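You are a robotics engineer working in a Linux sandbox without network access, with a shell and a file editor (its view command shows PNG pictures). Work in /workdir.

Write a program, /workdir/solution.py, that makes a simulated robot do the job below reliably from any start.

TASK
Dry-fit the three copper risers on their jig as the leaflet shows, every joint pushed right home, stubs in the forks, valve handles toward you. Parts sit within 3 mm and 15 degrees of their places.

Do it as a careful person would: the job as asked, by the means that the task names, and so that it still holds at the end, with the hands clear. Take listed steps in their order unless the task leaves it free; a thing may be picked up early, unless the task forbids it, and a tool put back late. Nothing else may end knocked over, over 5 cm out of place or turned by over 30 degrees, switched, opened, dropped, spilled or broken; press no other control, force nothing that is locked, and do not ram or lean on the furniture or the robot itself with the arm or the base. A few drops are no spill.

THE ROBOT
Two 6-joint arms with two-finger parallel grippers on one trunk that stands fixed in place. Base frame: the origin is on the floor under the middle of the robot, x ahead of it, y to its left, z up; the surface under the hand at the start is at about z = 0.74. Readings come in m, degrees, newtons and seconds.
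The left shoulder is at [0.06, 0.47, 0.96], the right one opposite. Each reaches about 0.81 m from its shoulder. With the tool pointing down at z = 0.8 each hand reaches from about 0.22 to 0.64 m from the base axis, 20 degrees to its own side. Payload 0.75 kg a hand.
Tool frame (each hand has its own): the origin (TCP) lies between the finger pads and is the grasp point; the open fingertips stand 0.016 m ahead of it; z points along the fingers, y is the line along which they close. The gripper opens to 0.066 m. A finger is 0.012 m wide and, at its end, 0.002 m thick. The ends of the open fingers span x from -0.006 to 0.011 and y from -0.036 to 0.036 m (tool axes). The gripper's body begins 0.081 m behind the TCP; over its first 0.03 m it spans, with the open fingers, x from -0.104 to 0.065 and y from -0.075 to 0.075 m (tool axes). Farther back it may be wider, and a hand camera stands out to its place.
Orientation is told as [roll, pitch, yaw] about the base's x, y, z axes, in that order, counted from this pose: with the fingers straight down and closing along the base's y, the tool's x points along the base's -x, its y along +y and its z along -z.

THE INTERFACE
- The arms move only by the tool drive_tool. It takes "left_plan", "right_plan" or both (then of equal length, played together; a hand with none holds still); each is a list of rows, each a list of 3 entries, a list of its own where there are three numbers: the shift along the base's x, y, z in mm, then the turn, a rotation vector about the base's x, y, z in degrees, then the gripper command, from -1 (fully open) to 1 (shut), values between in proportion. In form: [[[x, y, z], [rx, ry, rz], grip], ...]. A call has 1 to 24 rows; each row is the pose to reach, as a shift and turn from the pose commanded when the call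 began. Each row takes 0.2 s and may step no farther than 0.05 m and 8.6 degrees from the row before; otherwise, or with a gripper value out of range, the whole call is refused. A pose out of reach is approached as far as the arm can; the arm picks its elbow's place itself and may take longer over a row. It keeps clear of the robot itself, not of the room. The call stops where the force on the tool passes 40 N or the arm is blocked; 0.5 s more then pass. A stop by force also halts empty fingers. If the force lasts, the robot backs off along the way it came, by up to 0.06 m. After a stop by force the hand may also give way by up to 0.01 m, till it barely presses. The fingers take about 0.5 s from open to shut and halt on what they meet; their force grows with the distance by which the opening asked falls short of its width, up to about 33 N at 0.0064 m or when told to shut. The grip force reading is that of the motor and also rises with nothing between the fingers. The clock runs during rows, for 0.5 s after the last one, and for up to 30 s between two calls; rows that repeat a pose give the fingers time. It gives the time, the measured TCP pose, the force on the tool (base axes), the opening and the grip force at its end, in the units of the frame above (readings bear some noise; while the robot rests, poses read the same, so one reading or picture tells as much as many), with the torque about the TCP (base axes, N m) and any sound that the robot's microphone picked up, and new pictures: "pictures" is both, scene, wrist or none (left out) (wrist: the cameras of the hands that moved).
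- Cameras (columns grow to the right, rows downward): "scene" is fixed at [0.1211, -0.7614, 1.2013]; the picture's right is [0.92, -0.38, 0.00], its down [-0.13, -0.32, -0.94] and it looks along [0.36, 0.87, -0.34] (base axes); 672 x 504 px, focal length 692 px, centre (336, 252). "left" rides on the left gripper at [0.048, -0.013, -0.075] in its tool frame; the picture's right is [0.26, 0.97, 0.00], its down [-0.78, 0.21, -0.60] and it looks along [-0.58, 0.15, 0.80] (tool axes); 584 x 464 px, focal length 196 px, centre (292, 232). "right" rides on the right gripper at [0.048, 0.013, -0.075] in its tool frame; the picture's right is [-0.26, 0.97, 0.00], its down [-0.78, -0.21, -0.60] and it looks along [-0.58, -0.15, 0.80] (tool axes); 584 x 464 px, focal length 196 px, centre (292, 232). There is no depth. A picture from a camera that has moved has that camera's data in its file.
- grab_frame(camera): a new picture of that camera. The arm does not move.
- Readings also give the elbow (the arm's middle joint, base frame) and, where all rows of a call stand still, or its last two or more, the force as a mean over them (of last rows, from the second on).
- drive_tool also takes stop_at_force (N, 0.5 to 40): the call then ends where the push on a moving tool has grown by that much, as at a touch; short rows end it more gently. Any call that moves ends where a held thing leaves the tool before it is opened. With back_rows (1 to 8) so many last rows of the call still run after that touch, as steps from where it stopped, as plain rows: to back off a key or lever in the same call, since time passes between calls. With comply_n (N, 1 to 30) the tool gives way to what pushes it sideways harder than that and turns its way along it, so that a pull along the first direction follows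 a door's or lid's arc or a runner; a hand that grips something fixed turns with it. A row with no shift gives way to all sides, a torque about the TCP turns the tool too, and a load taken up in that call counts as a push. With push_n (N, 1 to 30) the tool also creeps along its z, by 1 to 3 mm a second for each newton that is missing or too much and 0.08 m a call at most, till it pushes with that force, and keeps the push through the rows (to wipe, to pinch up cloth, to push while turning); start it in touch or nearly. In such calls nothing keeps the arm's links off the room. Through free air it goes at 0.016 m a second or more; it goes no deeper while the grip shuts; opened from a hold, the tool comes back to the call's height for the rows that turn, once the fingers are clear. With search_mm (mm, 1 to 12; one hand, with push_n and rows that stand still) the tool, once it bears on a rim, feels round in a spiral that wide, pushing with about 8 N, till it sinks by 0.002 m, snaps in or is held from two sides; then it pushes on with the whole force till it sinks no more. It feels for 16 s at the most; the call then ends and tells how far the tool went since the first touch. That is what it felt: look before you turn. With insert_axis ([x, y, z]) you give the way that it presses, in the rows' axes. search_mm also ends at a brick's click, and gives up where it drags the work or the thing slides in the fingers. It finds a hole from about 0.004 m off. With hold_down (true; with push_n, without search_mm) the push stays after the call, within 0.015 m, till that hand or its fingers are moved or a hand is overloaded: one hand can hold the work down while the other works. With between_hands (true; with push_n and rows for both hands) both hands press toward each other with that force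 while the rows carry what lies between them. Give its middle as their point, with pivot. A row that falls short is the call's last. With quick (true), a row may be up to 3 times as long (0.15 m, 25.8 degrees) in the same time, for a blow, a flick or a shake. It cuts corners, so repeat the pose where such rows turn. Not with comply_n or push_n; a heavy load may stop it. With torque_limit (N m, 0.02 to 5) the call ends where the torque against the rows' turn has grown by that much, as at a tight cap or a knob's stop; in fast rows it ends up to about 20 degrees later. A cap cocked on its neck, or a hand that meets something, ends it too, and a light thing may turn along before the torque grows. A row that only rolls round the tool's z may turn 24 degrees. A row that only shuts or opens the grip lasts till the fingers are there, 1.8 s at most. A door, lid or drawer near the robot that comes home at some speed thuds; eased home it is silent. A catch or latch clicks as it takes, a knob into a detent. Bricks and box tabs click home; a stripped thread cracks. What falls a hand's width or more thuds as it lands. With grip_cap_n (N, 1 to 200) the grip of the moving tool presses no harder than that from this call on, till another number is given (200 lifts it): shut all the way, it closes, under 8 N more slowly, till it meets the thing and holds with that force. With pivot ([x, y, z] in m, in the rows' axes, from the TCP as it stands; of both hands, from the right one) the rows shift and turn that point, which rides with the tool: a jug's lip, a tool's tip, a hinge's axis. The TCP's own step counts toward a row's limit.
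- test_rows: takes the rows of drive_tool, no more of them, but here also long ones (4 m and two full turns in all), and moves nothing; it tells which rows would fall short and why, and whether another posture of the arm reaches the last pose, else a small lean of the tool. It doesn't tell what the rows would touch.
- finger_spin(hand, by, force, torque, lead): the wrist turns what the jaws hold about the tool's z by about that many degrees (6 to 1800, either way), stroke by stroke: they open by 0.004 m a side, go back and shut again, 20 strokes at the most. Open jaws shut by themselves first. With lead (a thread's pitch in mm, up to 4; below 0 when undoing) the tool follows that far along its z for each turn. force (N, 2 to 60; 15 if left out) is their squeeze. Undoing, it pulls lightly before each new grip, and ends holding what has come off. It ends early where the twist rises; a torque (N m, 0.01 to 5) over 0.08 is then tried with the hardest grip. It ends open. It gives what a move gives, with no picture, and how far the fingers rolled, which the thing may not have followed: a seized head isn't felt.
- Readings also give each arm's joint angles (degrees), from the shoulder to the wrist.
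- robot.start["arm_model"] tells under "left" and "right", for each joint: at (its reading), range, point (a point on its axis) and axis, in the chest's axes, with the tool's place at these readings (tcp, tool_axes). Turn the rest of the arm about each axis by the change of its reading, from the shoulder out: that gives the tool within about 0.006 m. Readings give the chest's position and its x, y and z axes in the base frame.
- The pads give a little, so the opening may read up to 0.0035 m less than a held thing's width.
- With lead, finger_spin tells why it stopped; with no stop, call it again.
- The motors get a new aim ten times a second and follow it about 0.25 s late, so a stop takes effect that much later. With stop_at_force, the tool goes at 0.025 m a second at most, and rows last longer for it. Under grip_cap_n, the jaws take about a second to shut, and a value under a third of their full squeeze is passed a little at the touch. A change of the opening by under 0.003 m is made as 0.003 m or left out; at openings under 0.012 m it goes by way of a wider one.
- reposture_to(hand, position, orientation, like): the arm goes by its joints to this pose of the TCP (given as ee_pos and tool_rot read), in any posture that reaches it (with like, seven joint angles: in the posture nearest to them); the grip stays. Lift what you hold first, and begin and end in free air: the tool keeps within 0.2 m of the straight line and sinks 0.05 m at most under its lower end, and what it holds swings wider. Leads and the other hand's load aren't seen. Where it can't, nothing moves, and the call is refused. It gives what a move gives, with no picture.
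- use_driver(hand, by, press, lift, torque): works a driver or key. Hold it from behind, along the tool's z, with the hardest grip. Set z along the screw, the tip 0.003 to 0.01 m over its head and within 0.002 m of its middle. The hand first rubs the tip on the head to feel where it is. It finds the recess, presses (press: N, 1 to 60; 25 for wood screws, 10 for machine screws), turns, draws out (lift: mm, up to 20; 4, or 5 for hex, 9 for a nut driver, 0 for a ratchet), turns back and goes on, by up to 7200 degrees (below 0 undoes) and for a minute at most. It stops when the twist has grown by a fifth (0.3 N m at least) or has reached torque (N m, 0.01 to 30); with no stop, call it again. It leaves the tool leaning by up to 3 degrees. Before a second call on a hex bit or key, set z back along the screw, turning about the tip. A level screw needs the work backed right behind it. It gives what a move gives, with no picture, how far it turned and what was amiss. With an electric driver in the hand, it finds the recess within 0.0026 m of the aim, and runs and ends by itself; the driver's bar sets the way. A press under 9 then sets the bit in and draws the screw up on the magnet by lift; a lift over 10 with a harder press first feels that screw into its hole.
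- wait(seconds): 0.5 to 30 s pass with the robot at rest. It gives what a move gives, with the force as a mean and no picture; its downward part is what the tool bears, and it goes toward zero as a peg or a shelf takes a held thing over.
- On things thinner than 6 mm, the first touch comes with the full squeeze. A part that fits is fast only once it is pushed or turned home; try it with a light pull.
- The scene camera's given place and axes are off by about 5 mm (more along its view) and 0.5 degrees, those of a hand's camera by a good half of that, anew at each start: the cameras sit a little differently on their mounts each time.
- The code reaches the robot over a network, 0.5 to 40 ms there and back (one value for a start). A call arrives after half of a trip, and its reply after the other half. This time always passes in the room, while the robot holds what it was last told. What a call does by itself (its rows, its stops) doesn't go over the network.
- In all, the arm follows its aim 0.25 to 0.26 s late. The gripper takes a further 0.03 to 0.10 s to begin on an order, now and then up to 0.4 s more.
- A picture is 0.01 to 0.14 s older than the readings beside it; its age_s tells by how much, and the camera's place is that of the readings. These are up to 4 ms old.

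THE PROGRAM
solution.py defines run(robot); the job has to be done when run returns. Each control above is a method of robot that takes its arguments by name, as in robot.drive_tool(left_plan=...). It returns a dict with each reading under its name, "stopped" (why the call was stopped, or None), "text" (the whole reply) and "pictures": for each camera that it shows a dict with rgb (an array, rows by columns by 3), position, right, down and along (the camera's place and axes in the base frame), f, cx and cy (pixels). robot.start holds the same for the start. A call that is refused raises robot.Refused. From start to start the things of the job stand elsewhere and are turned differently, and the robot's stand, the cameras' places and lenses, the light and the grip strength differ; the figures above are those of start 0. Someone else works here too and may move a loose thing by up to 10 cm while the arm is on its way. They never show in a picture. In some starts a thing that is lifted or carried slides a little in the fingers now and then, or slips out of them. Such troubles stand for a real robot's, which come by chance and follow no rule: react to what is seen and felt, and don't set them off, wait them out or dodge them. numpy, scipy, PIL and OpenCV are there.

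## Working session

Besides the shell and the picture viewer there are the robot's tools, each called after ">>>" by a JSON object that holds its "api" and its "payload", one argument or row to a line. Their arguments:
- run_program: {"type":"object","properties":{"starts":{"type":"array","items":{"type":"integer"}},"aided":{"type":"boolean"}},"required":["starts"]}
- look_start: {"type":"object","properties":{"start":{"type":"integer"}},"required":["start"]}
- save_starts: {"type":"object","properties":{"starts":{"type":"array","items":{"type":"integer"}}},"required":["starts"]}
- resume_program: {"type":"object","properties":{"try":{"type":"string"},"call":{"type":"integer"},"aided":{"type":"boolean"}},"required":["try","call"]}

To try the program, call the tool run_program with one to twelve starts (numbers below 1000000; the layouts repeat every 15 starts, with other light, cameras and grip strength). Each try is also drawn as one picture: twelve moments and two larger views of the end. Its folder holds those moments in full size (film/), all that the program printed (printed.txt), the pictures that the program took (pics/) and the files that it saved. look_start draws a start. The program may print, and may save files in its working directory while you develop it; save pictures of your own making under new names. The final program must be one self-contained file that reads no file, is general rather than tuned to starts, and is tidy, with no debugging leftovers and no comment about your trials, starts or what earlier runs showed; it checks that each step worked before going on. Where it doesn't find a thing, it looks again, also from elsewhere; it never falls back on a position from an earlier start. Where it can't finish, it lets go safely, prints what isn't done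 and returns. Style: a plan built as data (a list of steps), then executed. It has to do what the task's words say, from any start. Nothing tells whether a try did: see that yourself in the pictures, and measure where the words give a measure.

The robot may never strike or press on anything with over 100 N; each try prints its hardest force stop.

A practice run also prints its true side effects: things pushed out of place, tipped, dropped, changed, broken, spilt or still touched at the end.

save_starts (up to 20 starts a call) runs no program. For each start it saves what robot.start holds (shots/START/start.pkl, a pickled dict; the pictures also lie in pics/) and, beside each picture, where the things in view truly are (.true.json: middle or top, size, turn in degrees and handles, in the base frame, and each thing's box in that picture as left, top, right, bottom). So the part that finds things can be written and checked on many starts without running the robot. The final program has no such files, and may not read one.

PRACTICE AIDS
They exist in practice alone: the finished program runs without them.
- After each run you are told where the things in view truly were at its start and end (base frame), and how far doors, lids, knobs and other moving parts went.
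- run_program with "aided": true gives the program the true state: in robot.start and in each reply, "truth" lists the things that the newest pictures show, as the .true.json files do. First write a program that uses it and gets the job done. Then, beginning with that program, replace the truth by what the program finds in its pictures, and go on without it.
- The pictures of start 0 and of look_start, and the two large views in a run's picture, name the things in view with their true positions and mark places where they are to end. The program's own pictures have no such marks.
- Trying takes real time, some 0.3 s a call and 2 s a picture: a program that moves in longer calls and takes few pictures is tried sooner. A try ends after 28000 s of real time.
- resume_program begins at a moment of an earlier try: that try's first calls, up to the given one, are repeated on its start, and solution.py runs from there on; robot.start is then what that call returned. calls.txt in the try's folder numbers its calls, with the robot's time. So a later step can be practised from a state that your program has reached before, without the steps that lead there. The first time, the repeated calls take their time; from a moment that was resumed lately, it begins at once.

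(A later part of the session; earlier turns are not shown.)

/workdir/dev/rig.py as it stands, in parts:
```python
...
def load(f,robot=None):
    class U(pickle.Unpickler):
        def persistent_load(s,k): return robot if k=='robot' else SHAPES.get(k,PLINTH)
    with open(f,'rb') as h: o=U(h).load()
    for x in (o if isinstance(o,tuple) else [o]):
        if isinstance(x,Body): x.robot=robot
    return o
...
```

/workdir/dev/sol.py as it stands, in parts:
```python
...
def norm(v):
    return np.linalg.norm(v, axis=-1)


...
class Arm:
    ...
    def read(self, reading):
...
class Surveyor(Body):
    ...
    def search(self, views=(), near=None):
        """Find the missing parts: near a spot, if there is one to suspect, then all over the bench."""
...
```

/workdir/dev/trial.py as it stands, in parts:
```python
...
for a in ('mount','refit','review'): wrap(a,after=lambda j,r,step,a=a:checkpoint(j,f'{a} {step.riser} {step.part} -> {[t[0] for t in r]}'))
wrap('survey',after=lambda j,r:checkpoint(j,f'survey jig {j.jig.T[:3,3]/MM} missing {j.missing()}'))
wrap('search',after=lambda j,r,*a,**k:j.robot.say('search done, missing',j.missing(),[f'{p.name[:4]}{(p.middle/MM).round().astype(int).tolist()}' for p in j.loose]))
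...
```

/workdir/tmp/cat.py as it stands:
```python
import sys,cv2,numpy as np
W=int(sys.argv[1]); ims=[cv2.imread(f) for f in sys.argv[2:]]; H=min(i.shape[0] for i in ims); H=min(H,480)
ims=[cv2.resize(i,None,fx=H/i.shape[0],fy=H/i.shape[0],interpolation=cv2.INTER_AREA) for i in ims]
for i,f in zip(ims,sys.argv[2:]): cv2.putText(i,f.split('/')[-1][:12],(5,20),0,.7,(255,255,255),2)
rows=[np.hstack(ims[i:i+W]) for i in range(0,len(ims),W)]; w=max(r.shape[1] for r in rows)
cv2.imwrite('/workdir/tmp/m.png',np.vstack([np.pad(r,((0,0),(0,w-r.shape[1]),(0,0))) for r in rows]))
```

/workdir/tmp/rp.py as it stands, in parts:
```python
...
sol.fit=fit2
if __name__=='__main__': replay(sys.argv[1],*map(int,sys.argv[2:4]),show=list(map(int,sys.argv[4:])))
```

```bash
cd /workdir; cat > tmp/tr.py <<'E'
"trace the jumps of things in the truth of a run, away from the fingertips"
import sys,pickle,numpy as np
for run in sys.argv[1:]:
    log=pickle.load(open(f'/workdir/runs/{run}/log.pkl','rb')); known=[]; print(run); tips=[]; prev=[]
    for n,(name,k,r) in enumerate(log,1):
        if 'left_ee_pos' in r: tips=tips[-4:]+[np.array(r[a+'_ee_pos']) for a in('left','right')]
        T=r.get('truth') or []
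        for t in T:
            c=np.array(t['centre'])
            if not any(a==t['name'] and np.linalg.norm(c-b)<.004 for a,b in known):
                d=min(np.linalg.norm(c-p) for p in tips[-2:])
                gone=[(np.array(p['centre'])*1e3).round().astype(int).tolist()+[p['tilt'],round(p['yaw'])] for p in prev if p['name']==t['name'] and not any(q['name']==p['name'] and np.linalg.norm(np.array(q['centre'])-p['centre'])<.004 for q in T)]
                if n>60 and d>.05 and c[2]<.8: print('  ',n,name,list(k),t['name'],gone,'->',(c*1e3).round(),t['tilt'],round(t['yaw']),f'tip {d*1e3:.0f}')
                known.append((t['name'],c))
        prev=T or prev
E
python3 tmp/tr.py 040_start{2,3,5,8,10,13} | cut -c1-200
```

```text
040_start2
   197 drive_tool ['left_plan'] red-handled ball valve [[434, 43, 765, 0, 117]] -> [352.  60. 764.] 90 -176 tip 99
   282 drive_tool ['left_plan'] red-handled ball valve [[328, 51, 752, 90, 7]] -> [327.  47. 752.] 90 4 tip 53
040_start3
040_start5
   196 drive_tool ['right_plan'] bright end cap [[423, -186, 747, 0, -78]] -> [ 360. -164.  747.] 0 -87 tip 76
040_start8
   1000 drive_tool ['right_plan'] bright end cap [[435, -88, 838, 109, -80]] -> [ 437. -109.  747.] 180 -34 tip 95
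   1001 drive_tool ['right_plan'] long cut tube [[412, -19, 749, 91, 120]] -> [401.  -1. 748.] 90 -60 tip 56
040_start10
   476 drive_tool ['right_plan'] long cut tube [[324, -80, 748, 90, 70]] -> [399. -52. 748.] 90 72 tip 71
   476 drive_tool ['right_plan'] short cut tube [[396, -109, 762, 0, -68]] -> [ 400. -112.  762.] 0 -79 tip 72
040_start13
   463 drive_tool ['right_plan'] medium cut tube [[584, -8, 807, 33, 101]] -> [576. -16. 781.] 121 156 tip 120
   484 drive_tool ['right_plan'] long cut tube [[438, -34, 816, 80, 156]] -> [436. -35. 774.] 80 157 tip 70
   485 drive_tool ['right_plan'] long cut tube [[436, -35, 774, 80, 157]] -> [440. -38. 762.] 79 153 tip 70
   486 drive_tool ['right_plan'] long cut tube [[440, -38, 762, 79, 153]] -> [440. -38. 768.] 80 152 tip 70
   487 drive_tool ['right_plan'] long cut tube [[440, -38, 768, 80, 152]] -> [440. -38. 756.] 80 153 tip 77
   597 drive_tool ['right_plan'] bright copper tee [[455, 11, 764, 169, 163]] -> [450.  12. 765.] 164 163 tip 52
   598 drive_tool ['right_plan'] bright copper tee [[450, 12, 765, 164, 163]] -> [435.  23. 749.] 90 88 tip 58
```

```bash
cd /workdir; awk '/== mount return elbow/{f=1} f' runs/040_start13/exp.txt | cut -c1-175 | head -135
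```

```text
[308 888s] == mount return elbow -> [] clock 672 cpu 109 mem 520
[308 892s] take long tube@[-56, -190] R c9.0 hold[0, 0, 61] d12 az90/t19/r-180 > az40/t27/r-137
[314 908s]   sight True 0.72 [ 0.9  0.6 -0.1] [ 0. -0. -0.] [ 538.8 -191.6  754.7] long(540,-190,754 t90 y0)
[319 917s]   width 0.0146
[323 935s]   watch d130 axis79 own74
[325 937s]   meas [24.4 -0.6 17.9] tilt 3 0.57 0.65 bias [-0.4  0.6 -0.5] slip [0.1 0.3 1.9] [-0. -0.  0.] tee[0.4 -0.2 -0.0|0 -1 4] medi(595,0,800 t0 y94) tee(587,0,845 t180 
[327 941s]      hover [15.6  1.1]
[328 943s]      hover [17.8  0.5]
[330 945s]   meas [ 0.4  0.6 18.1] tilt 0 0.63 0.66 bias [-0.3  0.4 -0.7] slip [0.2 0.1 1.9] [-0. -0.  0.] tee[0.6 -0.1 -0.1|3 -0 4] medi(595,0,800 t0 y94) tee(587,0,845 t180 
[330 945s]      hover [18.1  0.7]
[331 948s]      push to 6.7 0.5N -> 6.6 aside 1.3 [-8.9, -7.9, 0.9]
[333 950s]   meas [0.4 0.2 7.5] tilt 1 0.47 0.62 bias [-0.2  0.3 -0.5] slip [-0.2  0.   1.6] [-0.  0.  0.] tee[0.9 -0.1 -0.1|0 3 3] medi(596,0,801 t2 y93) tee(589,0,845 t179 y
[334 953s]      push to -2.0 2N -> 3.4 aside 1.8 [-4.4, -2.0, 5.5]
[335 958s]      push to -4.0 4N -> 1.8 aside 1.7 [-14.9, -6.4, 5.2]
[338 965s]   meas [-1.   0.6  6. ] tilt 2 0.41 0.56 bias [-0.2  0.3 -0.5] slip [0.1 0.4 0.7] [-0.  1.  0.] tee[2.9 -0.1 0.6|1 4 0] medi(596,0,801 t3 y93) tee(591,0,846 t176 y9
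[339 968s]      push to -2.0 2N -> 2.7 aside 1.7 [-8.7, -4.3, 5.1]
[340 973s]      push to -4.0 4N -> 2.1 aside 2.2 [-13.4, -8.6, 5.5]
[343 978s]   meas [-0.7  0.6  5.6] tilt 2 0.38 0.55 bias [-0.4  0.1 -0.7] slip [ 0.5  0.3 -0.3] [0. 2. 0.] tee[3.7 -0.0 0.4|1 3 1] medi(597,0,801 t4 y93) tee(592,0,846 t177 y9
[344 982s]      push to -2.0 2N -> 2.6 aside 1.9 [-7.8, -4.0, 4.7]
[345 986s]      push to -4.0 4N -> 2.0 aside 2.5 [-16.4, -12.3, 4.9]
[348 993s]   meas [-0.4  0.3  5.3] tilt 4 0.43 0.49 bias [-0.1  0.1 -0.7] slip [ 1.4 -0.1 -3.2] [0. 5. 0.] tee[2.4 -0.2 0.4|1 3 -1] medi(596,0,801 t3 y93) tee(591,0,846 t178 y
[349 996s]      push to -2.0 2N -> 2.9 aside 2.1 [-10.2, -4.5, 1.3]
[350 1000s]      push to -4.0 4N -> 1.4 aside 2.5 [-13.2, -8.7, 4.9]
[353 1006s]   meas [0.1 1.1 5.8] tilt 2 0.40 0.54 bias [-0.1  0.1 -0.5] slip [ 1.8 -0.1 -5.5] [0. 7. 0.] tee[3.2 -0.6 0.3|2 2 1] medi(596,0,801 t3 y94) tee(591,-1,846 t177 y90
[354 1010s]      push to -2.0 2N -> 2.8 aside 1.9 [-15.0, -11.4, 2.9]
[355 1014s]      push to -4.0 4N -> 1.6 aside 4.3 [-2.4, 4.4, 8.3]
[358 1020s]   meas [-0.6  1.2  4.8] tilt 3 0.38 0.48 bias [-0.5  0.2 -0.5] slip [ 2.4 -0.1 -9.2] [ 0. 10.  0.] tee[2.0 -0.9 0.4|0 2 1] medi(596,0,801 t3 y95) long(532,2,845 t8
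[359 1024s]      push to -2.0 2N -> 2.9 aside 2.8 [-15.7, -11.5, 3.6]
[360 1028s]      push to -4.0 4N -> 2.2 aside 4.0 [-1.7, 3.3, 5.3]
[362 1043s]   watch d142 axis61 own92
[364 1044s]   meas [0.4 0.7 6.3] tilt 4 0.54 0.67 bias [-0.1  0.7 -0.2] slip [  1.9  -0.3 -13.1] [-0. 15. -0.] tee[2.3 -0.4 -0.5|-1 2 2] medi(596,0,801 t3 y98) long(532,2,845 
[365 1048s]      push to -2.0 2N -> 3.1 aside 3.7 [-1.5, 0.9, 5.4]
[366 1054s]      push to -4.0 4N -> -8.3 aside 13.0 [5.3, 6.9, -1.1]
[368 1062s] RECOVER the right arm cannot follow a straight line there ['work', 'mount', 'fasten']
[369 1066s]    !! ['stopped in row 5 (right hand): the held thing left the tool; the commanded pose is now the measured one']
[369 1066s] RECOVER stopped in row 5 (right hand): the held thing left the tool; the commanded pose is now the measured one ['work', 'recover', 'stow', 'set_down', 'go', 'move
[425 1230s] search done, missing ['long tube'] ['cap[408, 220, 748]', 'cap[391, -32, 748]', 'long[630, -208, 749]', 'cap[328, -125, 748]', 'shor[466, 89, 762]', 'red [441, -10
[425 1230s] == recovered, missing ['long tube'] clock 951 cpu 148 mem 520
[434 1247s]   fault amiss 0.49 0.26 medi[-0.4 -0.4 -0.5|-0 1 -0] tee[0.0 0.0 0.0|0 0 0] rel 0.5 medi(592,-5,808 t12 y99) long(529,-26,841 t79 y89) tee(580,-15,850 t167 y103)
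[443 1264s]   fault amiss 0.21 0.25 medi[-1.6 0.5 -0.6|1 -1 -0] tee[0.0 0.0 0.0|0 0 0] rel 0.6 medi(592,-5,808 t12 y99) long(529,-26,841 t79 y89) tee(580,-15,850 t167 y103)
[443 1265s] == review cold tee -> ['refit'] clock 998 cpu 150 mem 520
[457 1308s]   watch d157 axis56 own84
[459 1309s]   meas None 0.41 0.27 bias [-0.3  0.7 -0.7] slip [ 4.3 -1.8  0.8] [-3.  3. -3.] medi[0.0 -2.1 -0.2|0 -0 0] medi(594,-1,806 t4 y102) tee(584,-6,850 t175 y114)
[461 1311s]   meas [ 4.3 -6.6  7.8] tilt 10 0.42 0.37 bias [-0.3  0.6 -0.7] slip [ 4.9 -4.3  0.7] [-1.  4. -6.] medi[-0.1 -2.2 -0.1|-1 -1 0] medi(594,-1,806 t4 y101) tee(584,-
[467 1335s]      hover [ 5.8 12.5]
[469 1336s]   meas None 0.22 0.30 bias [-0.8  0.7 -0.5] slip [ 7.3 -5.3  2.1] [-1.  4. -7.] medi[-1.0 0.2 -0.4|-1 -2 -0] tee(574,-13,847 t171 y112)
[470 1343s]   watch d153 axis83 own81
[472 1345s]   meas None 0.14 0.44 bias [-0.8  0.7 -0.3] slip [ 6.4 -5.1  2.3] [-2.  1. -7.] medi[0.6 0.4 0.1|1 -0 0] tee(573,-13,848 t171 y112)
[474 1346s]   meas None 0.14 0.46 bias [-0.8  0.6 -0.4] slip [ 5.8 -4.8  2.6] [-4. -1. -7.] medi[0.8 -0.2 0.0|1 1 -0] tee(573,-13,848 t171 y112)
[475 1353s]   watch d171 axis42 own103
[477 1354s]   meas None 0.23 0.35 bias [-0.8  0.7 -0.2] slip [ 7.2 -3.4  0.7] [-6. -1. -6.] medi[-0.1 -0.6 -0.5|0 -1 0] tee(573,-12,848 t170 y112)
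[479 1356s]   meas None 0.23 0.39 bias [-0.8  0.7 -0.2] slip [ 8.2 -2.  -1. ] [-8.  0. -5.] medi[0.2 0.1 -0.7|0 -1 0] tee(573,-12,848 t170 y112)
[481 1368s] RECOVER the left arm finds no clear way ['work', 'refit', 'fasten']
[488 1424s]   set down
[488 1424s] == recovered, missing ['long tube'] clock 1124 cpu 170 mem 520
[496 1449s]   fault amiss 0.53 0.20 flan[0.3 0.2 0.1|-0 0 -0] medi[0.0 0.0 0.0|0 0 0] rel -0.1 
[505 1474s]   fault amiss 0.58 0.24 flan[0.1 -0.2 0.2|0 -0 0] medi[0.0 0.0 0.0|0 0 0] rel -0.2 
[505 1474s] == review cold medium tube -> ['refit'] clock 1178 cpu 176 mem 520
[517 1512s] == refit cold medium tube -> ['mount', 'review'] clock 1227 cpu 185 mem 520
[517 1512s] RECOVER no medium tube is to be found ['work', 'mount', 'fetch', 'next_move']
[589 1697s] search done, missing [] ['cap[408, 220, 748]', 'cap[391, -32, 748]', 'long[630, -208, 749]', 'cap[328, -125, 748]', 'shor[466, 89, 762]', 'red [441, -106, 765]', '
[589 1697s] == recovered, missing [] clock 1427 cpu 214 mem 520
[589 1707s] take medium tube@[-156, -36] R c14.0 hold[0, 0, 31] d2 az46/t22/r153 > az12/t70/r-0
[593 1723s]   sight True 0.52 [-0.1 -0.7 -0.7] [0. 0. 2.] [439.6 -38.3 764.6] medi(576,-16,781 t121 y156)
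[602 1742s] RECOVER a medium tube is not where it was ['work', 'mount', 'fetch', 'take', 'grip']
[661 1905s] search done, missing ['medium tube'] ['cap[408, 220, 748]', 'cap[391, -32, 748]', 'long[630, -208, 749]', 'cap[328, -125, 748]', 'shor[466, 89, 762]', 'red [441, -
[661 1905s] == recovered, missing ['medium tube'] clock 1636 cpu 256 mem 520
[661 1905s] RECOVER no medium tube is to be found ['work', 'mount', 'fetch', 'next_move']
[729 2077s] search done, missing [] ['cap[408, 220, 748]', 'cap[391, -32, 748]', 'long[630, -208, 749]', 'cap[328, -125, 748]', 'shor[466, 89, 762]', 'red [441, -106, 765]', '
[729 2077s] == recovered, missing [] clock 1824 cpu 289 mem 520
[729 2086s] take medium tube@[35, -190] R c14.4 hold[0, 0, 38] d12 az55/t22/r152 > az24/t70/r-0
[732 2095s]   sight True 0.44 [ 0.1 -1.9 -0.4] [ 0. -0.  3.] [ 630.5 -194.2  760.7] medi(595,-80,797 t0 y-88)
[741 2114s] RECOVER a medium tube is not where it was ['work', 'mount', 'fetch', 'take', 'grip']
[774 2192s] search done, missing [] ['cap[408, 220, 748]', 'cap[391, -32, 748]', 'long[630, -208, 749]', 'cap[328, -125, 748]', 'shor[466, 89, 762]', 'red [441, -106, 765]', '
[774 2192s] == recovered, missing [] clock 1956 cpu 311 mem 520
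[774 2227s] take medium tube@[-69, 69] L c15.3 hold[0, 0, 59] d12 az-79/t42/r15 > az-130/t50/r-180 STAGE[-270, 0, 14]
[777 2247s]   sight False 0.28 [-3.9 -1.3 -0.1] [ 0. -0.  1.] [521.6  66.  764.7] medi(595,80,800 t0 y-56)
[777 2247s] RECOVER a medium tube is not where it was ['work', 'mount', 'fetch', 'carry', 'take']
[787 2276s] search done, missing [] ['cap[408, 220, 748]', 'cap[391, -32, 748]', 'long[630, -208, 749]', 'cap[328, -125, 748]', 'shor[466, 89, 762]', 'red [441, -106, 765]', '
[787 2276s] == recovered, missing [] clock 2018 cpu 352 mem 520
[787 2286s] take medium tube@[32, -192] R c15.0 hold[0, 0, 38] d12 az56/t22/r153 > az24/t70/r-0
[790 2295s]   sight False 0.20 [ 3.1 -0.3  0.4] [ 0. -0. -0.] [ 628.3 -194.2  760.7] medi(595,-80,797 t0 y-88)
[790 2295s] RECOVER a medium tube is not where it was ['work', 'mount', 'fetch', 'take']
[793 2300s]    !! ['right hand out of reach, approached as far as the arm can: row 2 (row 2: joint 2, 3 at its end (1 is at the shoulder); short by 0.012 m and 3.0 degrees)']
[798 2311s] search done, missing [] ['cap[408, 220, 748]', 'cap[391, -32, 748]', 'long[630, -208, 749]', 'cap[328, -125, 748]', 'shor[466, 89, 762]', 'red [441, -106, 765]', '
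[798 2311s] == recovered, missing [] clock 2050 cpu 364 mem 520
[798 2321s] take medium tube@[-95, -204] R c14.7 hold[0, 0, 38] d12 az117/t22/r-152 > az24/t70/r-0
[801 2329s]   sight False 0.33 [-1.   2.1 -0.4] [-0. -0.  1.] [ 498.2 -203.8  766.4] medi(595,-80,797 t0 y-88)
[801 2329s] RECOVER None None
[801 2329s] == recovered, missing [] clock 2065 cpu 374 mem 520
[802 2332s] UNDONE [('mount', Step(part='medium tube', riser='cold', base='flange')), ('review', Step(part='medium tube', riser='cold', base='flange')), ('refit', Step(part='t
```

```bash
cd /workdir/runs/040_start13; python3 ../../tmp/cat.py 2 0333_m.jpg 0343_m.jpg 0353_m.jpg 0364_m.jpg; python3 - <<'E'
import pickle,numpy as np
log=pickle.load(open('log.pkl','rb'))
for n in range(329,370):
    name,k,r=log[n-1]
    if name=='drive_tool':
        T=[t for t in r.get('truth',[]) if abs(t['centre'][1])<.03 and t['centre'][2]>.785]
        print(n,[ (t['name'][:4],(np.array(t['centre'])*1e3).round(1).tolist(),t['tilt'],t['yaw']) for t in T],r['right_wrist_force'],r['right_width'])
E
```

```text
331 [('medi', [596.0, 0.0, 801.0], 2, 93.0), ('brig', [589.0, 0.0, 845.0], 179, 93.0), ('long', [529.0, 1.0, 847.0], 92, 93.0)] [-8.9, -7.9, 0.9] 0.0146
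334 [('medi', [597.0, 0.0, 801.0], 4, 93.0), ('brig', [592.0, 0.0, 846.0], 177, 91.0), ('long', [533.0, 2.0, 847.0], 90, 88.0)] [-4.4, -2.0, 5.5] 0.0146
335 [('medi', [597.0, 0.0, 801.0], 5, 93.0), ('brig', [593.0, 0.0, 846.0], 176, 91.0), ('long', [534.0, 2.0, 848.0], 91, 90.0)] [-14.9, -6.4, 5.2] 0.0144
336 [('medi', [596.0, 0.0, 801.0], 3, 93.0), ('brig', [591.0, 0.0, 846.0], 176, 91.0), ('long', [532.0, 2.0, 848.0], 91, 90.0)] [0.7, 2.3, 1.6] 0.0144
339 [('medi', [597.0, 0.0, 801.0], 4, 93.0), ('brig', [592.0, 0.0, 846.0], 176, 91.0), ('long', [533.0, 2.0, 848.0], 91, 90.0)] [-8.7, -4.3, 5.1] 0.0144
340 [('medi', [597.0, 0.0, 801.0], 5, 93.0), ('brig', [593.0, 0.0, 846.0], 176, 91.0), ('long', [534.0, 2.0, 848.0], 91, 89.0)] [-13.4, -8.6, 5.5] 0.0144
341 [('medi', [597.0, 0.0, 801.0], 4, 93.0), ('brig', [592.0, 0.0, 846.0], 177, 91.0), ('long', [533.0, 2.0, 847.0], 91, 89.0)] [0.7, 6.9, 1.1] 0.0144
344 [('medi', [597.0, 0.0, 801.0], 4, 93.0), ('brig', [592.0, -1.0, 846.0], 177, 90.0), ('long', [533.0, 2.0, 847.0], 90, 88.0)] [-7.8, -4.0, 4.7] 0.0144
345 [('medi', [597.0, 0.0, 801.0], 5, 93.0), ('brig', [593.0, -1.0, 846.0], 176, 90.0), ('long', [534.0, 2.0, 847.0], 90, 87.0)] [-16.4, -12.3, 4.9] 0.0144
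346 [('medi', [596.0, 0.0, 801.0], 3, 93.0), ('brig', [591.0, 0.0, 846.0], 178, 91.0), ('long', [532.0, 2.0, 846.0], 89, 85.0)] [5.0, 8.0, 2.5] 0.0143
349 [('medi', [597.0, 0.0, 801.0], 4, 93.0), ('brig', [591.0, -1.0, 846.0], 176, 89.0), ('long', [533.0, 2.0, 847.0], 90, 87.0)] [-10.2, -4.5, 1.3] 0.0144
350 [('medi', [597.0, 0.0, 801.0], 5, 93.0), ('brig', [593.0, -1.0, 846.0], 176, 89.0), ('long', [534.0, 2.0, 846.0], 90, 85.0)] [-13.2, -8.7, 4.9] 0.0144
351 [('medi', [596.0, 0.0, 801.0], 3, 94.0), ('brig', [591.0, -1.0, 846.0], 177, 90.0), ('long', [532.0, 2.0, 846.0], 90, 86.0)] [0.4, 0.7, 0.0] 0.0143
354 [('medi', [597.0, 0.0, 801.0], 4, 94.0), ('brig', [591.0, -1.0, 846.0], 177, 89.0), ('long', [533.0, 2.0, 846.0], 90, 86.0)] [-15.0, -11.4, 2.9] 0.0143
355 [('medi', [597.0, 0.0, 801.0], 5, 94.0), ('brig', [592.0, -1.0, 846.0], 177, 88.0), ('long', [533.0, 2.0, 844.0], 88, 81.0)] [-2.4, 4.4, 8.3] 0.0144
356 [('medi', [596.0, 0.0, 801.0], 3, 95.0), ('brig', [591.0, -1.0, 846.0], 178, 89.0), ('long', [532.0, 2.0, 845.0], 88, 83.0)] [-8.9, -8.4, -2.4] 0.0144
359 [('medi', [597.0, 0.0, 801.0], 4, 96.0), ('brig', [591.0, -1.0, 846.0], 177, 89.0), ('long', [532.0, 2.0, 845.0], 89, 83.0)] [-15.7, -11.5, 3.6] 0.0144
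360 [('medi', [597.0, 0.0, 801.0], 4, 96.0), ('brig', [591.0, -1.0, 846.0], 177, 89.0), ('long', [533.0, 2.0, 845.0], 88, 82.0)] [-1.7, 3.3, 5.3] 0.0144
361 [('medi', [596.0, 0.0, 801.0], 3, 97.0), ('brig', [590.0, -1.0, 846.0], 178, 89.0), ('long', [532.0, 2.0, 845.0], 88, 83.0)] [7.2, 7.5, 1.1] 0.0144
362 [('medi', [596.0, 0.0, 801.0], 3, 98.0), ('brig', [590.0, -1.0, 846.0], 178, 89.0), ('long', [532.0, 2.0, 845.0], 88, 83.0)] [4.2, 5.9, 0.6] 0.0144
365 [('medi', [597.0, 0.0, 801.0], 4, 98.0), ('brig', [591.0, -1.0, 846.0], 177, 88.0), ('long', [533.0, 2.0, 845.0], 88, 82.0)] [-1.5, 0.9, 5.4] 0.0145
366 [('medi', [597.0, 1.0, 801.0], 5, 98.0), ('brig', [595.0, 2.0, 847.0], 171, 89.0), ('long', [544.0, 2.0, 856.0], 100, 111.0)] [5.3, 6.9, -1.1] 0.0146
367 [('medi', [592.0, 0.0, 803.0], 6, 99.0), ('brig', [582.0, 0.0, 850.0], 179, 92.0), ('long', [530.0, -2.0, 851.0], 92, 97.0)] [1.2, -0.9, -5.5] 0.0146
368 [('medi', [593.0, -3.0, 806.0], 7, 100.0), ('brig', [586.0, -8.0, 854.0], 172, 93.0), ('long', [534.0, -11.0, 861.0], 97, 107.0)] [18.8, 12.5, -2.1] 0.0146
369 [('medi', [593.0, -7.0, 807.0], 15, 98.0), ('brig', [581.0, -19.0, 849.0], 164, 99.0), ('long', [529.0, -25.0, 839.0], 79, 85.0)] [-7.7, -5.1, -1.5] 0.0
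```

View /workdir/tmp/m.png

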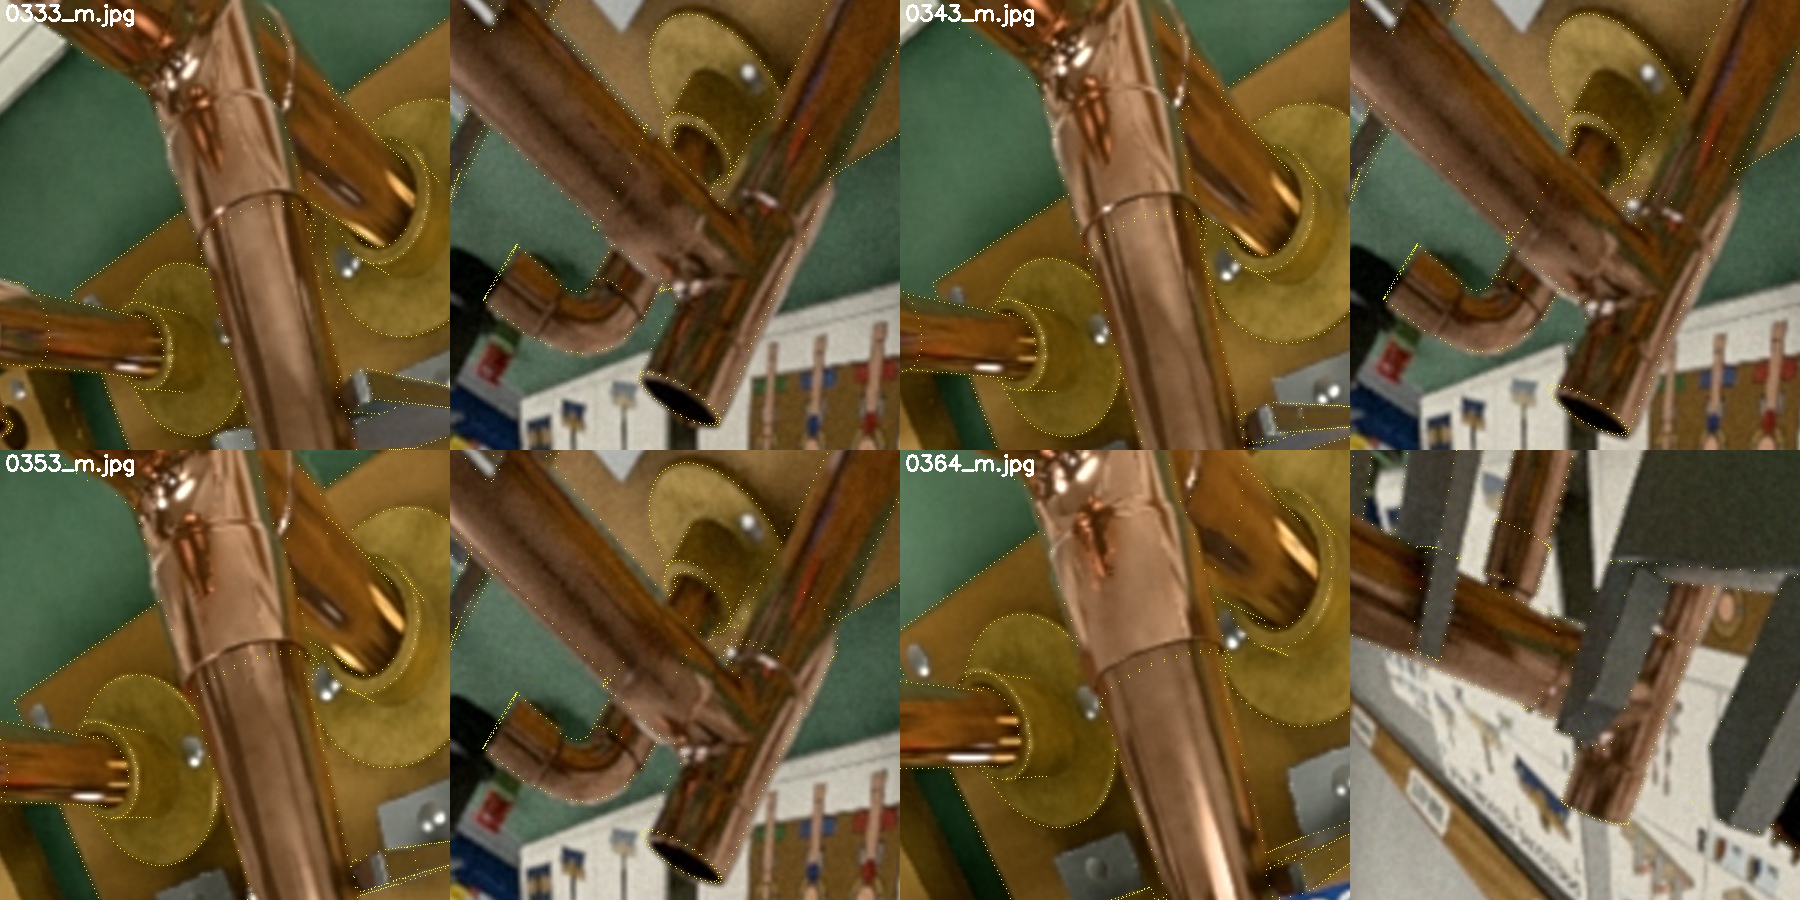

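```bash
cd /workdir; cat > tmp/lt.py <<'E'
"truth during the level joins: lt.py run riser part"
import sys,pickle,re,numpy as np
def show(run,riser,part,brief=False):
    log=pickle.load(open(f'/workdir/runs/{run}/log.pkl','rb')); L=open(f'/workdir/runs/{run}/exp.txt').read().split('\n')
    jig=[float(x) for x in re.search(r'jig \[ *([-\d.]+) +([-\d.]+)',[l for l in L if 'survey jig' in l][0]).groups()]
    x0=round((jig[0]-545)/50)*50+545; y0=round(jig[1]/50)*50+{'hot':80,'cold':0,'return':-80}[riser]
    ends=[i for i,l in enumerate(L) if re.search(f'== (mount|refit) {riser} {part}',l)]
    for e in ends:
        s=max(i for i in range(e) if '  watch' in L[i] and ('width' in L[i-1] or '==' in L[i-1])); print(run,riser,part,[l for l in L[:s] if '] take' in l][-1].split('] ',1)[1])
        for l in L[s:e]:
            n=int(l[1:l.index(' ')]); txt=l.split('] ',1)[1].strip()
            if 'hover' in txt and brief: continue
            r=next(x[2] for x in log[n-1::-1] if x[2].get('truth')); out=''
            for t in sorted(r['truth'],key=lambda t:-t['centre'][0]):
                c=np.array(t['centre'])*1e3-(x0,y0,845)
                if abs(c[1])<30 and c[2]>-55 and c[2]<30 and c[0]>-140:
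                    nm=[k for k in('medi','tee','elbow','long','cap') if k in t['name']]
                    if nm: out+=f" {nm[0][0]}({c[0]:.0f},{c[1]:.0f},{c[2]:.0f} t{t['tilt']} y{t['yaw']:.0f})"
            print('  ',n,re.sub(r' +',' ',txt.split(' bias')[0].split(' medi(')[0])[:58].ljust(58),out)
if __name__=='__main__':
    for run in sys.argv[3:]:
        for riser in sys.argv[1].split(','): show(run,riser,sys.argv[2],True)
E
python3 tmp/lt.py return 'long tube' 040_start{3,5,8,10}
```

```text
040_start3 return long tube take long tube@[69, -220] R c5.7 hold[0, 0, 54] d12 az77/t0/r-180 > az160/t0/r-20
   348 watch d165 axis50 own78                                     m(0,0,-48 t0 y106) e(-10,0,-10 t90 y91) l(-79,-1,27 t90 y80)
   350 meas [27.3 -1.8 17.2] tilt 4 0.70 0.80                      m(0,0,-48 t0 y106) e(-10,0,-10 t90 y91) l(-79,-1,27 t90 y80)
   356 meas [ 0.2 -0.3 16.9] tilt 0 0.72 0.77                      m(0,0,-48 t0 y106) e(-10,0,-10 t90 y91) l(-80,2,2 t92 y143)
   357 push to 6.7 0.5N -> 8.4 aside 0.2 [-5.1, -2.8, 2.4]         m(1,0,-48 t2 y106) e(-7,0,-9 t91 y91) l(-71,2,1 t91 y101)
   359 meas [ 0.1 -0.1 10.7] tilt 1 0.43 0.72                      m(1,0,-48 t2 y106) e(-7,0,-9 t91 y91) l(-71,2,1 t91 y101)
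   362 meas [ 0.2 0.7 15.3] tilt 2 0.70 0.76                       m(0,0,-48 t0 y106) e(-10,0,-10 t90 y93) l(-78,2,1 t91 y118)
   363 push to 6.7 0.5N -> 9.3 aside 0.7 [-6.5, -3.5, 3.3]         m(1,0,-48 t2 y106) e(-7,0,-9 t90 y91) l(-72,3,2 t92 y106)
   365 meas [-0.8 -0.6 11.2] tilt 2 0.45 0.65                      m(1,0,-48 t2 y106) e(-7,0,-9 t90 y91) l(-72,3,2 t92 y106)
   368 meas [ 0.3 0.2 16.1] tilt 0 0.73 0.78                       m(0,0,-48 t0 y106) e(-10,0,-10 t90 y92) l(-79,3,2 t92 y138)
   369 push to 6.7 0.5N -> 9.5 aside 0.8 [-6.5, -3.2, 2.2]         m(1,0,-47 t2 y106) e(-7,0,-9 t91 y91) l(-72,3,1 t92 y109)
   371 meas [-1. -0.7 11.2] tilt 2 0.46 0.66                       m(1,0,-47 t2 y106) e(-7,0,-9 t91 y91) l(-72,3,1 t92 y108)
   373 watch d203 axis18 own68                                     m(0,0,-48 t0 y106) e(-10,0,-10 t90 y94) l(-80,2,3 t92 y129)
   375 meas [ 0.8 -0.8 17. ] tilt 0 0.66 0.67                      m(0,0,-48 t0 y106) e(-10,0,-10 t90 y94) l(-80,2,3 t92 y129)
   376 push to 6.7 0.5N -> 8.8 aside 0.7 [-0.6, -0.4, 3.6]         m(1,0,-47 t3 y105) e(-7,0,-9 t91 y92) l(-72,3,1 t91 y96)
   378 meas [-0.9 -0.7 11.2] tilt 3 0.56 0.67                      m(1,0,-47 t3 y105) e(-7,0,-9 t91 y92) l(-72,3,1 t91 y95)
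   381 meas [ 1.2 -1. 17.4] tilt 1 0.75 0.70                       m(0,0,-48 t0 y105) e(-10,0,-10 t90 y92) l(-80,2,3 t91 y120)
   383 push to 6.7 0.5N -> 9.4 aside 0.5 [-6.8, -4.7, 0.5]         m(1,0,-48 t2 y105) e(-8,0,-9 t91 y92) l(-72,2,1 t91 y101)
   385 meas [-0.5 -0.7 11.2] tilt 2 0.61 0.63                      m(1,0,-48 t2 y105) e(-8,0,-9 t91 y92) l(-72,2,1 t91 y101)
   388 meas [ 0.6 0. 15.2] tilt 1 0.74 0.64                        m(0,0,-48 t0 y105) e(-10,0,-10 t90 y92) l(-78,2,2 t92 y130)
   389 push to 6.7 0.5N -> 9.9 aside 1.0 [-9.0, -5.8, 1.7]         m(1,0,-48 t2 y105) e(-8,0,-9 t90 y92) l(-73,2,1 t92 y108)
   391 meas [-1. -0.9 11.6] tilt 3 0.56 0.64                       m(1,0,-48 t2 y105) e(-8,0,-9 t90 y92) l(-73,2,1 t92 y108)
   394 meas [ 0.6 -1.5 17.5] tilt 3 0.74 0.66                      m(0,0,-48 t0 y105) e(-10,0,-10 t90 y92) l(-80,2,2 t92 y128)
   396 push to 6.7 0.5N -> 7.9 aside 0.6 [0.9, 2.1, 2.2]           m(1,0,-47 t3 y104) e(-7,1,-9 t92 y91) l(-71,1,1 t90 y92)
040_start5 return long tube take long tube@[32, -217] R c24.9 hold[0, 0, 47] d12 az34/t30/r0 > az28/t35/r33
   486 watch d147 axis65 own67                                     m(0,0,-48 t0 y-13) e(-10,0,-10 t90 y90) l(-81,1,24 t90 y91)
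   488 meas [23.7 1.5 20.1] tilt 4 0.69 0.63                       m(0,0,-48 t0 y-13) e(-10,0,-10 t90 y90) l(-81,1,24 t90 y91)
   493 meas [-0.6 -1.5 16.2] tilt 1 0.67 0.70                      m(0,0,-48 t0 y-13) e(-10,0,-10 t90 y90) l(-79,2,2 t92 y89)
   495 push to 6.7 0.5N -> 5.4 aside 2.5 [1.6, 1.4, 1.8]           m(1,0,-48 t1 y-13) e(-8,0,-9 t93 y91) l(-69,1,3 t92 y90)
   497 meas [ 0. -1.1 7.4] tilt 2 0.46 0.74                        m(1,0,-48 t1 y-13) e(-8,0,-9 t93 y91) l(-69,1,3 t92 y90)
   498 push to -2.0 2N -> -2.7 aside 1.4 [-7.6, -5.2, 1.2]         m(1,0,-48 t2 y-14) e(-8,-1,-9 t92 y89) l(-60,0,2 t92 y90)
   499 push to -4.0 4N -> -5.4 aside 1.9 [-5.9, 1.2, 4.3]          m(2,0,-47 t4 y-14) e(-5,-1,-9 t93 y88) l(-58,1,2 t91 y89)
   502 meas [0.7 0.5 0.7] tilt 1 0.59 0.69                         m(0,0,-48 t1 y-14) e(-9,0,-9 t92 y89) l(-62,1,3 t92 y91)
   507 fault None 0.61 0.59 elbo[0.8 -0.2 0.7|-0 0 2] long[0.5 0.  m(0,0,-48 t1 y-14) e(-9,0,-8 t89 y89) l(-63,1,-1 t88 y87)
040_start8 return long tube take long tube@[-27, -189] R c5.9 hold[0, 0, 54] d12 az85/t10/r-180 > az2/t10/r-178
   450 watch d170 axis93 own71                                     m(0,0,-48 t0 y109) e(-10,0,-10 t90 y91) l(-81,1,21 t90 y-71)
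   452 meas [21.1 0.3 18.8] tilt 3 0.68 0.79                       m(0,0,-48 t0 y109) e(-10,0,-10 t90 y91) l(-81,1,21 t90 y-71)
   456 meas [ 0.6 0.7 15.2] tilt 1 0.72 0.78                       m(0,0,-48 t0 y109) e(-10,0,-10 t90 y91) l(-78,2,2 t91 y-134)
   457 push to 6.7 0.5N -> 9.3 aside 0.3 [1.8, 3.2, -0.6]          m(1,0,-48 t2 y108) e(-8,0,-9 t90 y91) l(-72,2,1 t92 y135)
   459 meas [-0.1 -0.1 10.3] tilt 1 0.49 0.80                      m(1,0,-48 t2 y108) e(-8,0,-9 t90 y91) l(-72,2,1 t92 y135)
   462 meas [ 1. -0.1 14.6] tilt 0 0.77 0.80                       m(0,0,-48 t0 y108) e(-10,0,-10 t90 y91) l(-78,2,2 t92 y-142)
   465 push to 6.7 0.5N -> 6.7 aside 0.4 [1.3, 3.4, 0.8]           m(1,0,-48 t2 y108) e(-8,0,-9 t91 y92) l(-70,2,2 t92 y147)
   467 meas [0.3 0.4 8. ] tilt 1 0.42 0.78                         m(1,0,-48 t2 y108) e(-8,0,-9 t91 y92) l(-70,2,2 t92 y147)
   468 push to -2.0 2N -> 3.0 aside 0.4 [-8.2, -4.4, 4.8]          m(2,0,-47 t3 y107) e(-6,-1,-9 t93 y91) l(-66,2,2 t90 y91)
   469 push to -4.0 4N -> 1.3 aside 0.7 [-11.3, -2.5, 5.9]         m(2,0,-47 t5 y107) e(-4,-1,-9 t93 y90) l(-65,2,1 t89 y70)
   472 meas [-0.5 0.6 6.9] tilt 2 0.44 0.62                        m(2,0,-47 t4 y106) e(-6,0,-9 t93 y90) l(-66,2,1 t89 y57)
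   473 push to -2.0 2N -> 2.7 aside 0.7 [-4.8, -2.0, -2.2]         m(2,0,-47 t4 y106) e(-5,-1,-9 t94 y90) l(-66,2,2 t90 y90)
   474 push to -4.0 4N -> 1.4 aside 0.6 [-10.3, -3.9, 5.1]         m(2,0,-47 t5 y105) e(-4,-1,-9 t94 y89) l(-65,2,2 t90 y85)
   477 meas [0.4 1.1 5.7] tilt 3 0.39 0.59                         m(2,0,-47 t3 y105) e(-6,-1,-9 t94 y90) l(-66,1,2 t90 y81)
   478 push to -2.0 2N -> 2.7 aside 0.5 [-12.0, -8.4, 1.2]         m(2,0,-47 t4 y105) e(-5,-1,-9 t94 y90) l(-65,2,2 t90 y88)
   479 push to -4.0 4N -> 1.1 aside 0.6 [-8.4, -2.7, 2.0]          m(2,0,-47 t5 y104) e(-4,-1,-8 t95 y89) l(-64,2,4 t91 y99)
   482 meas [0.7 1.2 7.2] tilt 1 0.44 0.61                         m(2,0,-47 t4 y104) e(-5,0,-8 t96 y90) l(-65,2,5 t92 y123)
   483 push to -2.0 2N -> 3.0 aside 1.1 [-6.1, -3.1, 6.4]          m(2,0,-47 t5 y103) e(-4,0,-8 t95 y90) l(-64,2,4 t91 y108)
   484 push to -4.0 4N -> 4.0 aside 4.2 [-16.8, -10.4, 5.1]        m(2,0,-47 t5 y103) e(-5,0,-9 t92 y90) l(-65,1,-1 t87 y55)
040_start10 return long tube take long tube@[-146, -52] R c4.9 hold[0, 0, 54] d12 az-18/t20/r180 > az0/t20/r-180
   500 watch d131 axis103 own72                                    m(0,0,-48 t0 y161) e(-10,0,-10 t90 y90) l(-81,1,24 t90 y89)
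   502 meas [22.9 0.4 18.5] tilt 2 0.59 0.71                       m(0,0,-48 t0 y161) e(-10,0,-10 t90 y90) l(-81,1,24 t90 y89)
   507 meas [ 0.9 0.3 17. ] tilt 2 0.59 0.72                       m(0,0,-48 t0 y161) e(-10,0,-10 t90 y90) l(-80,0,3 t88 y87)
   508 push to 6.7 0.5N -> 6.4 aside 0.9 [-0.2, 0.8, -1.5]         m(0,0,-48 t0 y161) e(-9,-1,-9 t91 y91) l(-69,0,2 t87 y83)
   510 meas [-0.1 -0.4 6.9] tilt 1 0.57 0.75                       m(0,0,-48 t0 y161) e(-9,-1,-9 t91 y91) l(-69,0,2 t87 y83)
   511 push to -2.0 2N -> -3.1 aside 1.2 [-7.5, -6.5, 0.0]         m(1,0,-48 t2 y161) e(-7,-1,-9 t93 y89) l(-60,0,2 t88 y84)
   512 push to -4.0 4N -> -5.6 aside 2.4 [-11.5, -6.3, 0.5]        m(2,0,-47 t4 y161) e(-5,0,-9 t94 y89) l(-58,1,4 t87 y82)
   515 meas [ 1.1 0.6 -0.7] tilt 1 0.49 0.73                       m(1,0,-48 t1 y161) e(-8,0,-9 t92 y89) l(-61,1,3 t87 y83)
   520 fault None 0.63 0.75 elbo[-0.2 0.2 -0.0|-0 1 -1] long[-0.6  m(0,0,-48 t0 y161) e(-10,0,-9 t90 y89) l(-64,1,0 t91 y91)
```

```bash
cd /workdir; cat > tmp/el.py <<'E'
"trace the return riser's truth"
import sys,pickle,re,numpy as np
for run in sys.argv[1:]:
    log=pickle.load(open(f'/workdir/runs/{run}/log.pkl','rb')); L=open(f'/workdir/runs/{run}/exp.txt').read().split('\n')
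    jig=[float(x) for x in re.search(r'jig \[ *([-\d.]+) +([-\d.]+)',[l for l in L if 'survey jig' in l][0]).groups()]
    x0=round((jig[0]-545)/50)*50+545; y0=round(jig[1]/50)*50-80
    says={}
    for l in L:
        if l[:1]=='[' and 'hover' not in l: says[int(l[1:l.index(' ')])]=re.sub(' +',' ',l.split('] ',1)[1].split(' bias')[0].split(' medi(')[0].split(' clock')[0])[:70]
    lo=[n for n,l in says.items() if 'mount hot cap' in l or 'return long tube ->' in l]; last=None; print(run); on=False
    for n,(name,k,r) in enumerate(log,1):
        if n<min(lo) or not r.get('truth'): continue
        out=''; 
        for t in sorted(r['truth'],key=lambda t:-t['centre'][0]):
            c=np.array(t['centre'])*1e3-(x0,y0,845)
            if abs(c[1])<30 and -55<c[2]<30 and c[0]>-125:
                nm=[k for k in('medi','elbow','long','cap') if k in t['name']]
                if nm: out+=f" {nm[0][0]}({c[0]:.0f},{c[1]:.0f},{c[2]:.0f} t{t['tilt']})"
        if out.count('(')>=3 and out!=last: print(' ',n,f"{r.get('clock',0):.0f}",list(k)[0][:1],out.ljust(80),says.get(n,'')); last=out
E
python3 tmp/el.py 040_start{3,10,5} | cut -c1-170
```

```text
040_start3
  399 848 r  m(0,0,-48 t1) e(-9,-1,-7 t89) l(-70,1,-2 t85)                                   == mount return long tube -> ['review']
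  485 1030 r  m(1,0,-48 t2) e(-8,0,-7 t90) l(-68,1,-2 t85) c(-123,2,-6 t91)                   
  486 1031 r  m(1,0,-48 t1) e(-8,0,-7 t90) l(-68,0,-2 t85) c(-122,0,-6 t91)                   
  489 1034 r  m(1,0,-48 t1) e(-8,1,-8 t91) l(-69,0,-1 t85) c(-119,-1,-5 t92)                  
  490 1036 r  m(1,0,-47 t3) e(-6,0,-9 t94) l(-65,1,-1 t86) c(-111,2,-4 t92)                    push to 7.7 0.5N -> 9.2 aside 2.3 [-2.4, 1.8, -1.5]
  493 1038 r  m(2,0,-47 t5) e(-4,-1,-8 t96) l(-61,2,-1 t85) c(-107,4,-5 t95)                   push to -2.0 2N -> 4.8 aside 5.1 [-9.6, -1.0, 0.5]
  494 1042 r  m(3,0,-47 t6) e(-2,0,-8 t97) l(-59,-1,-1 t84) c(-100,-1,-5 t96)                  push to -4.0 4N -> -3.0 aside 2.2 [-10.9, -2.8, 2.7]
  495 1045 r  m(2,0,-47 t3) e(-6,1,-8 t93) l(-63,1,-1 t85) c(-104,1,-4 t95)                   
  499 1048 r  m(1,0,-47 t2) e(-8,0,-8 t92) l(-65,1,-1 t86) c(-106,1,-4 t95)                   
  524 1111 r  m(1,0,-47 t2) e(-7,0,-8 t91) l(-66,1,-1 t86) c(-107,1,-4 t95)                   
  525 1118 l  m(1,0,-47 t2) e(-7,0,-8 t90) l(-66,1,-1 t87) c(-107,2,-3 t94)                   
  526 1122 l  m(1,0,-47 t2) e(-8,0,-8 t90) l(-66,1,-1 t87) c(-107,2,-3 t94)                    watch d145 axis69 own104
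  529 1125 r  m(1,0,-47 t3) e(-6,0,-9 t92) l(-64,1,0 t88) c(-105,2,-2 t91)                     push to -2.0 2N -> -1.5 aside 0.7 [-8.3, -4.7, 1.1]
  530 1127 r  m(2,0,-47 t4) e(-5,0,-9 t94) l(-61,1,1 t89) c(-102,2,0 t91)                      push to -4.0 4N -> -4.3 aside 1.4 [-10.9, -3.7, 0.7]
  531 1130 r  m(0,0,-48 t0) e(-10,0,-10 t90) l(-63,1,0 t90) c(-104,1,0 t91)                   
  535 1132 r  m(0,0,-48 t0) e(-10,1,-8 t89) l(-64,1,-1 t87) c(-105,1,-3 t93)                  
040_start10Traceback (most recent call last):
  File "/workdir/tmp/el.py", line 12, in <module>
    if n<min(lo) or not r.get('truth'): continue
         ~~~^^^^
ValueError: min() iterable argument is empty
```

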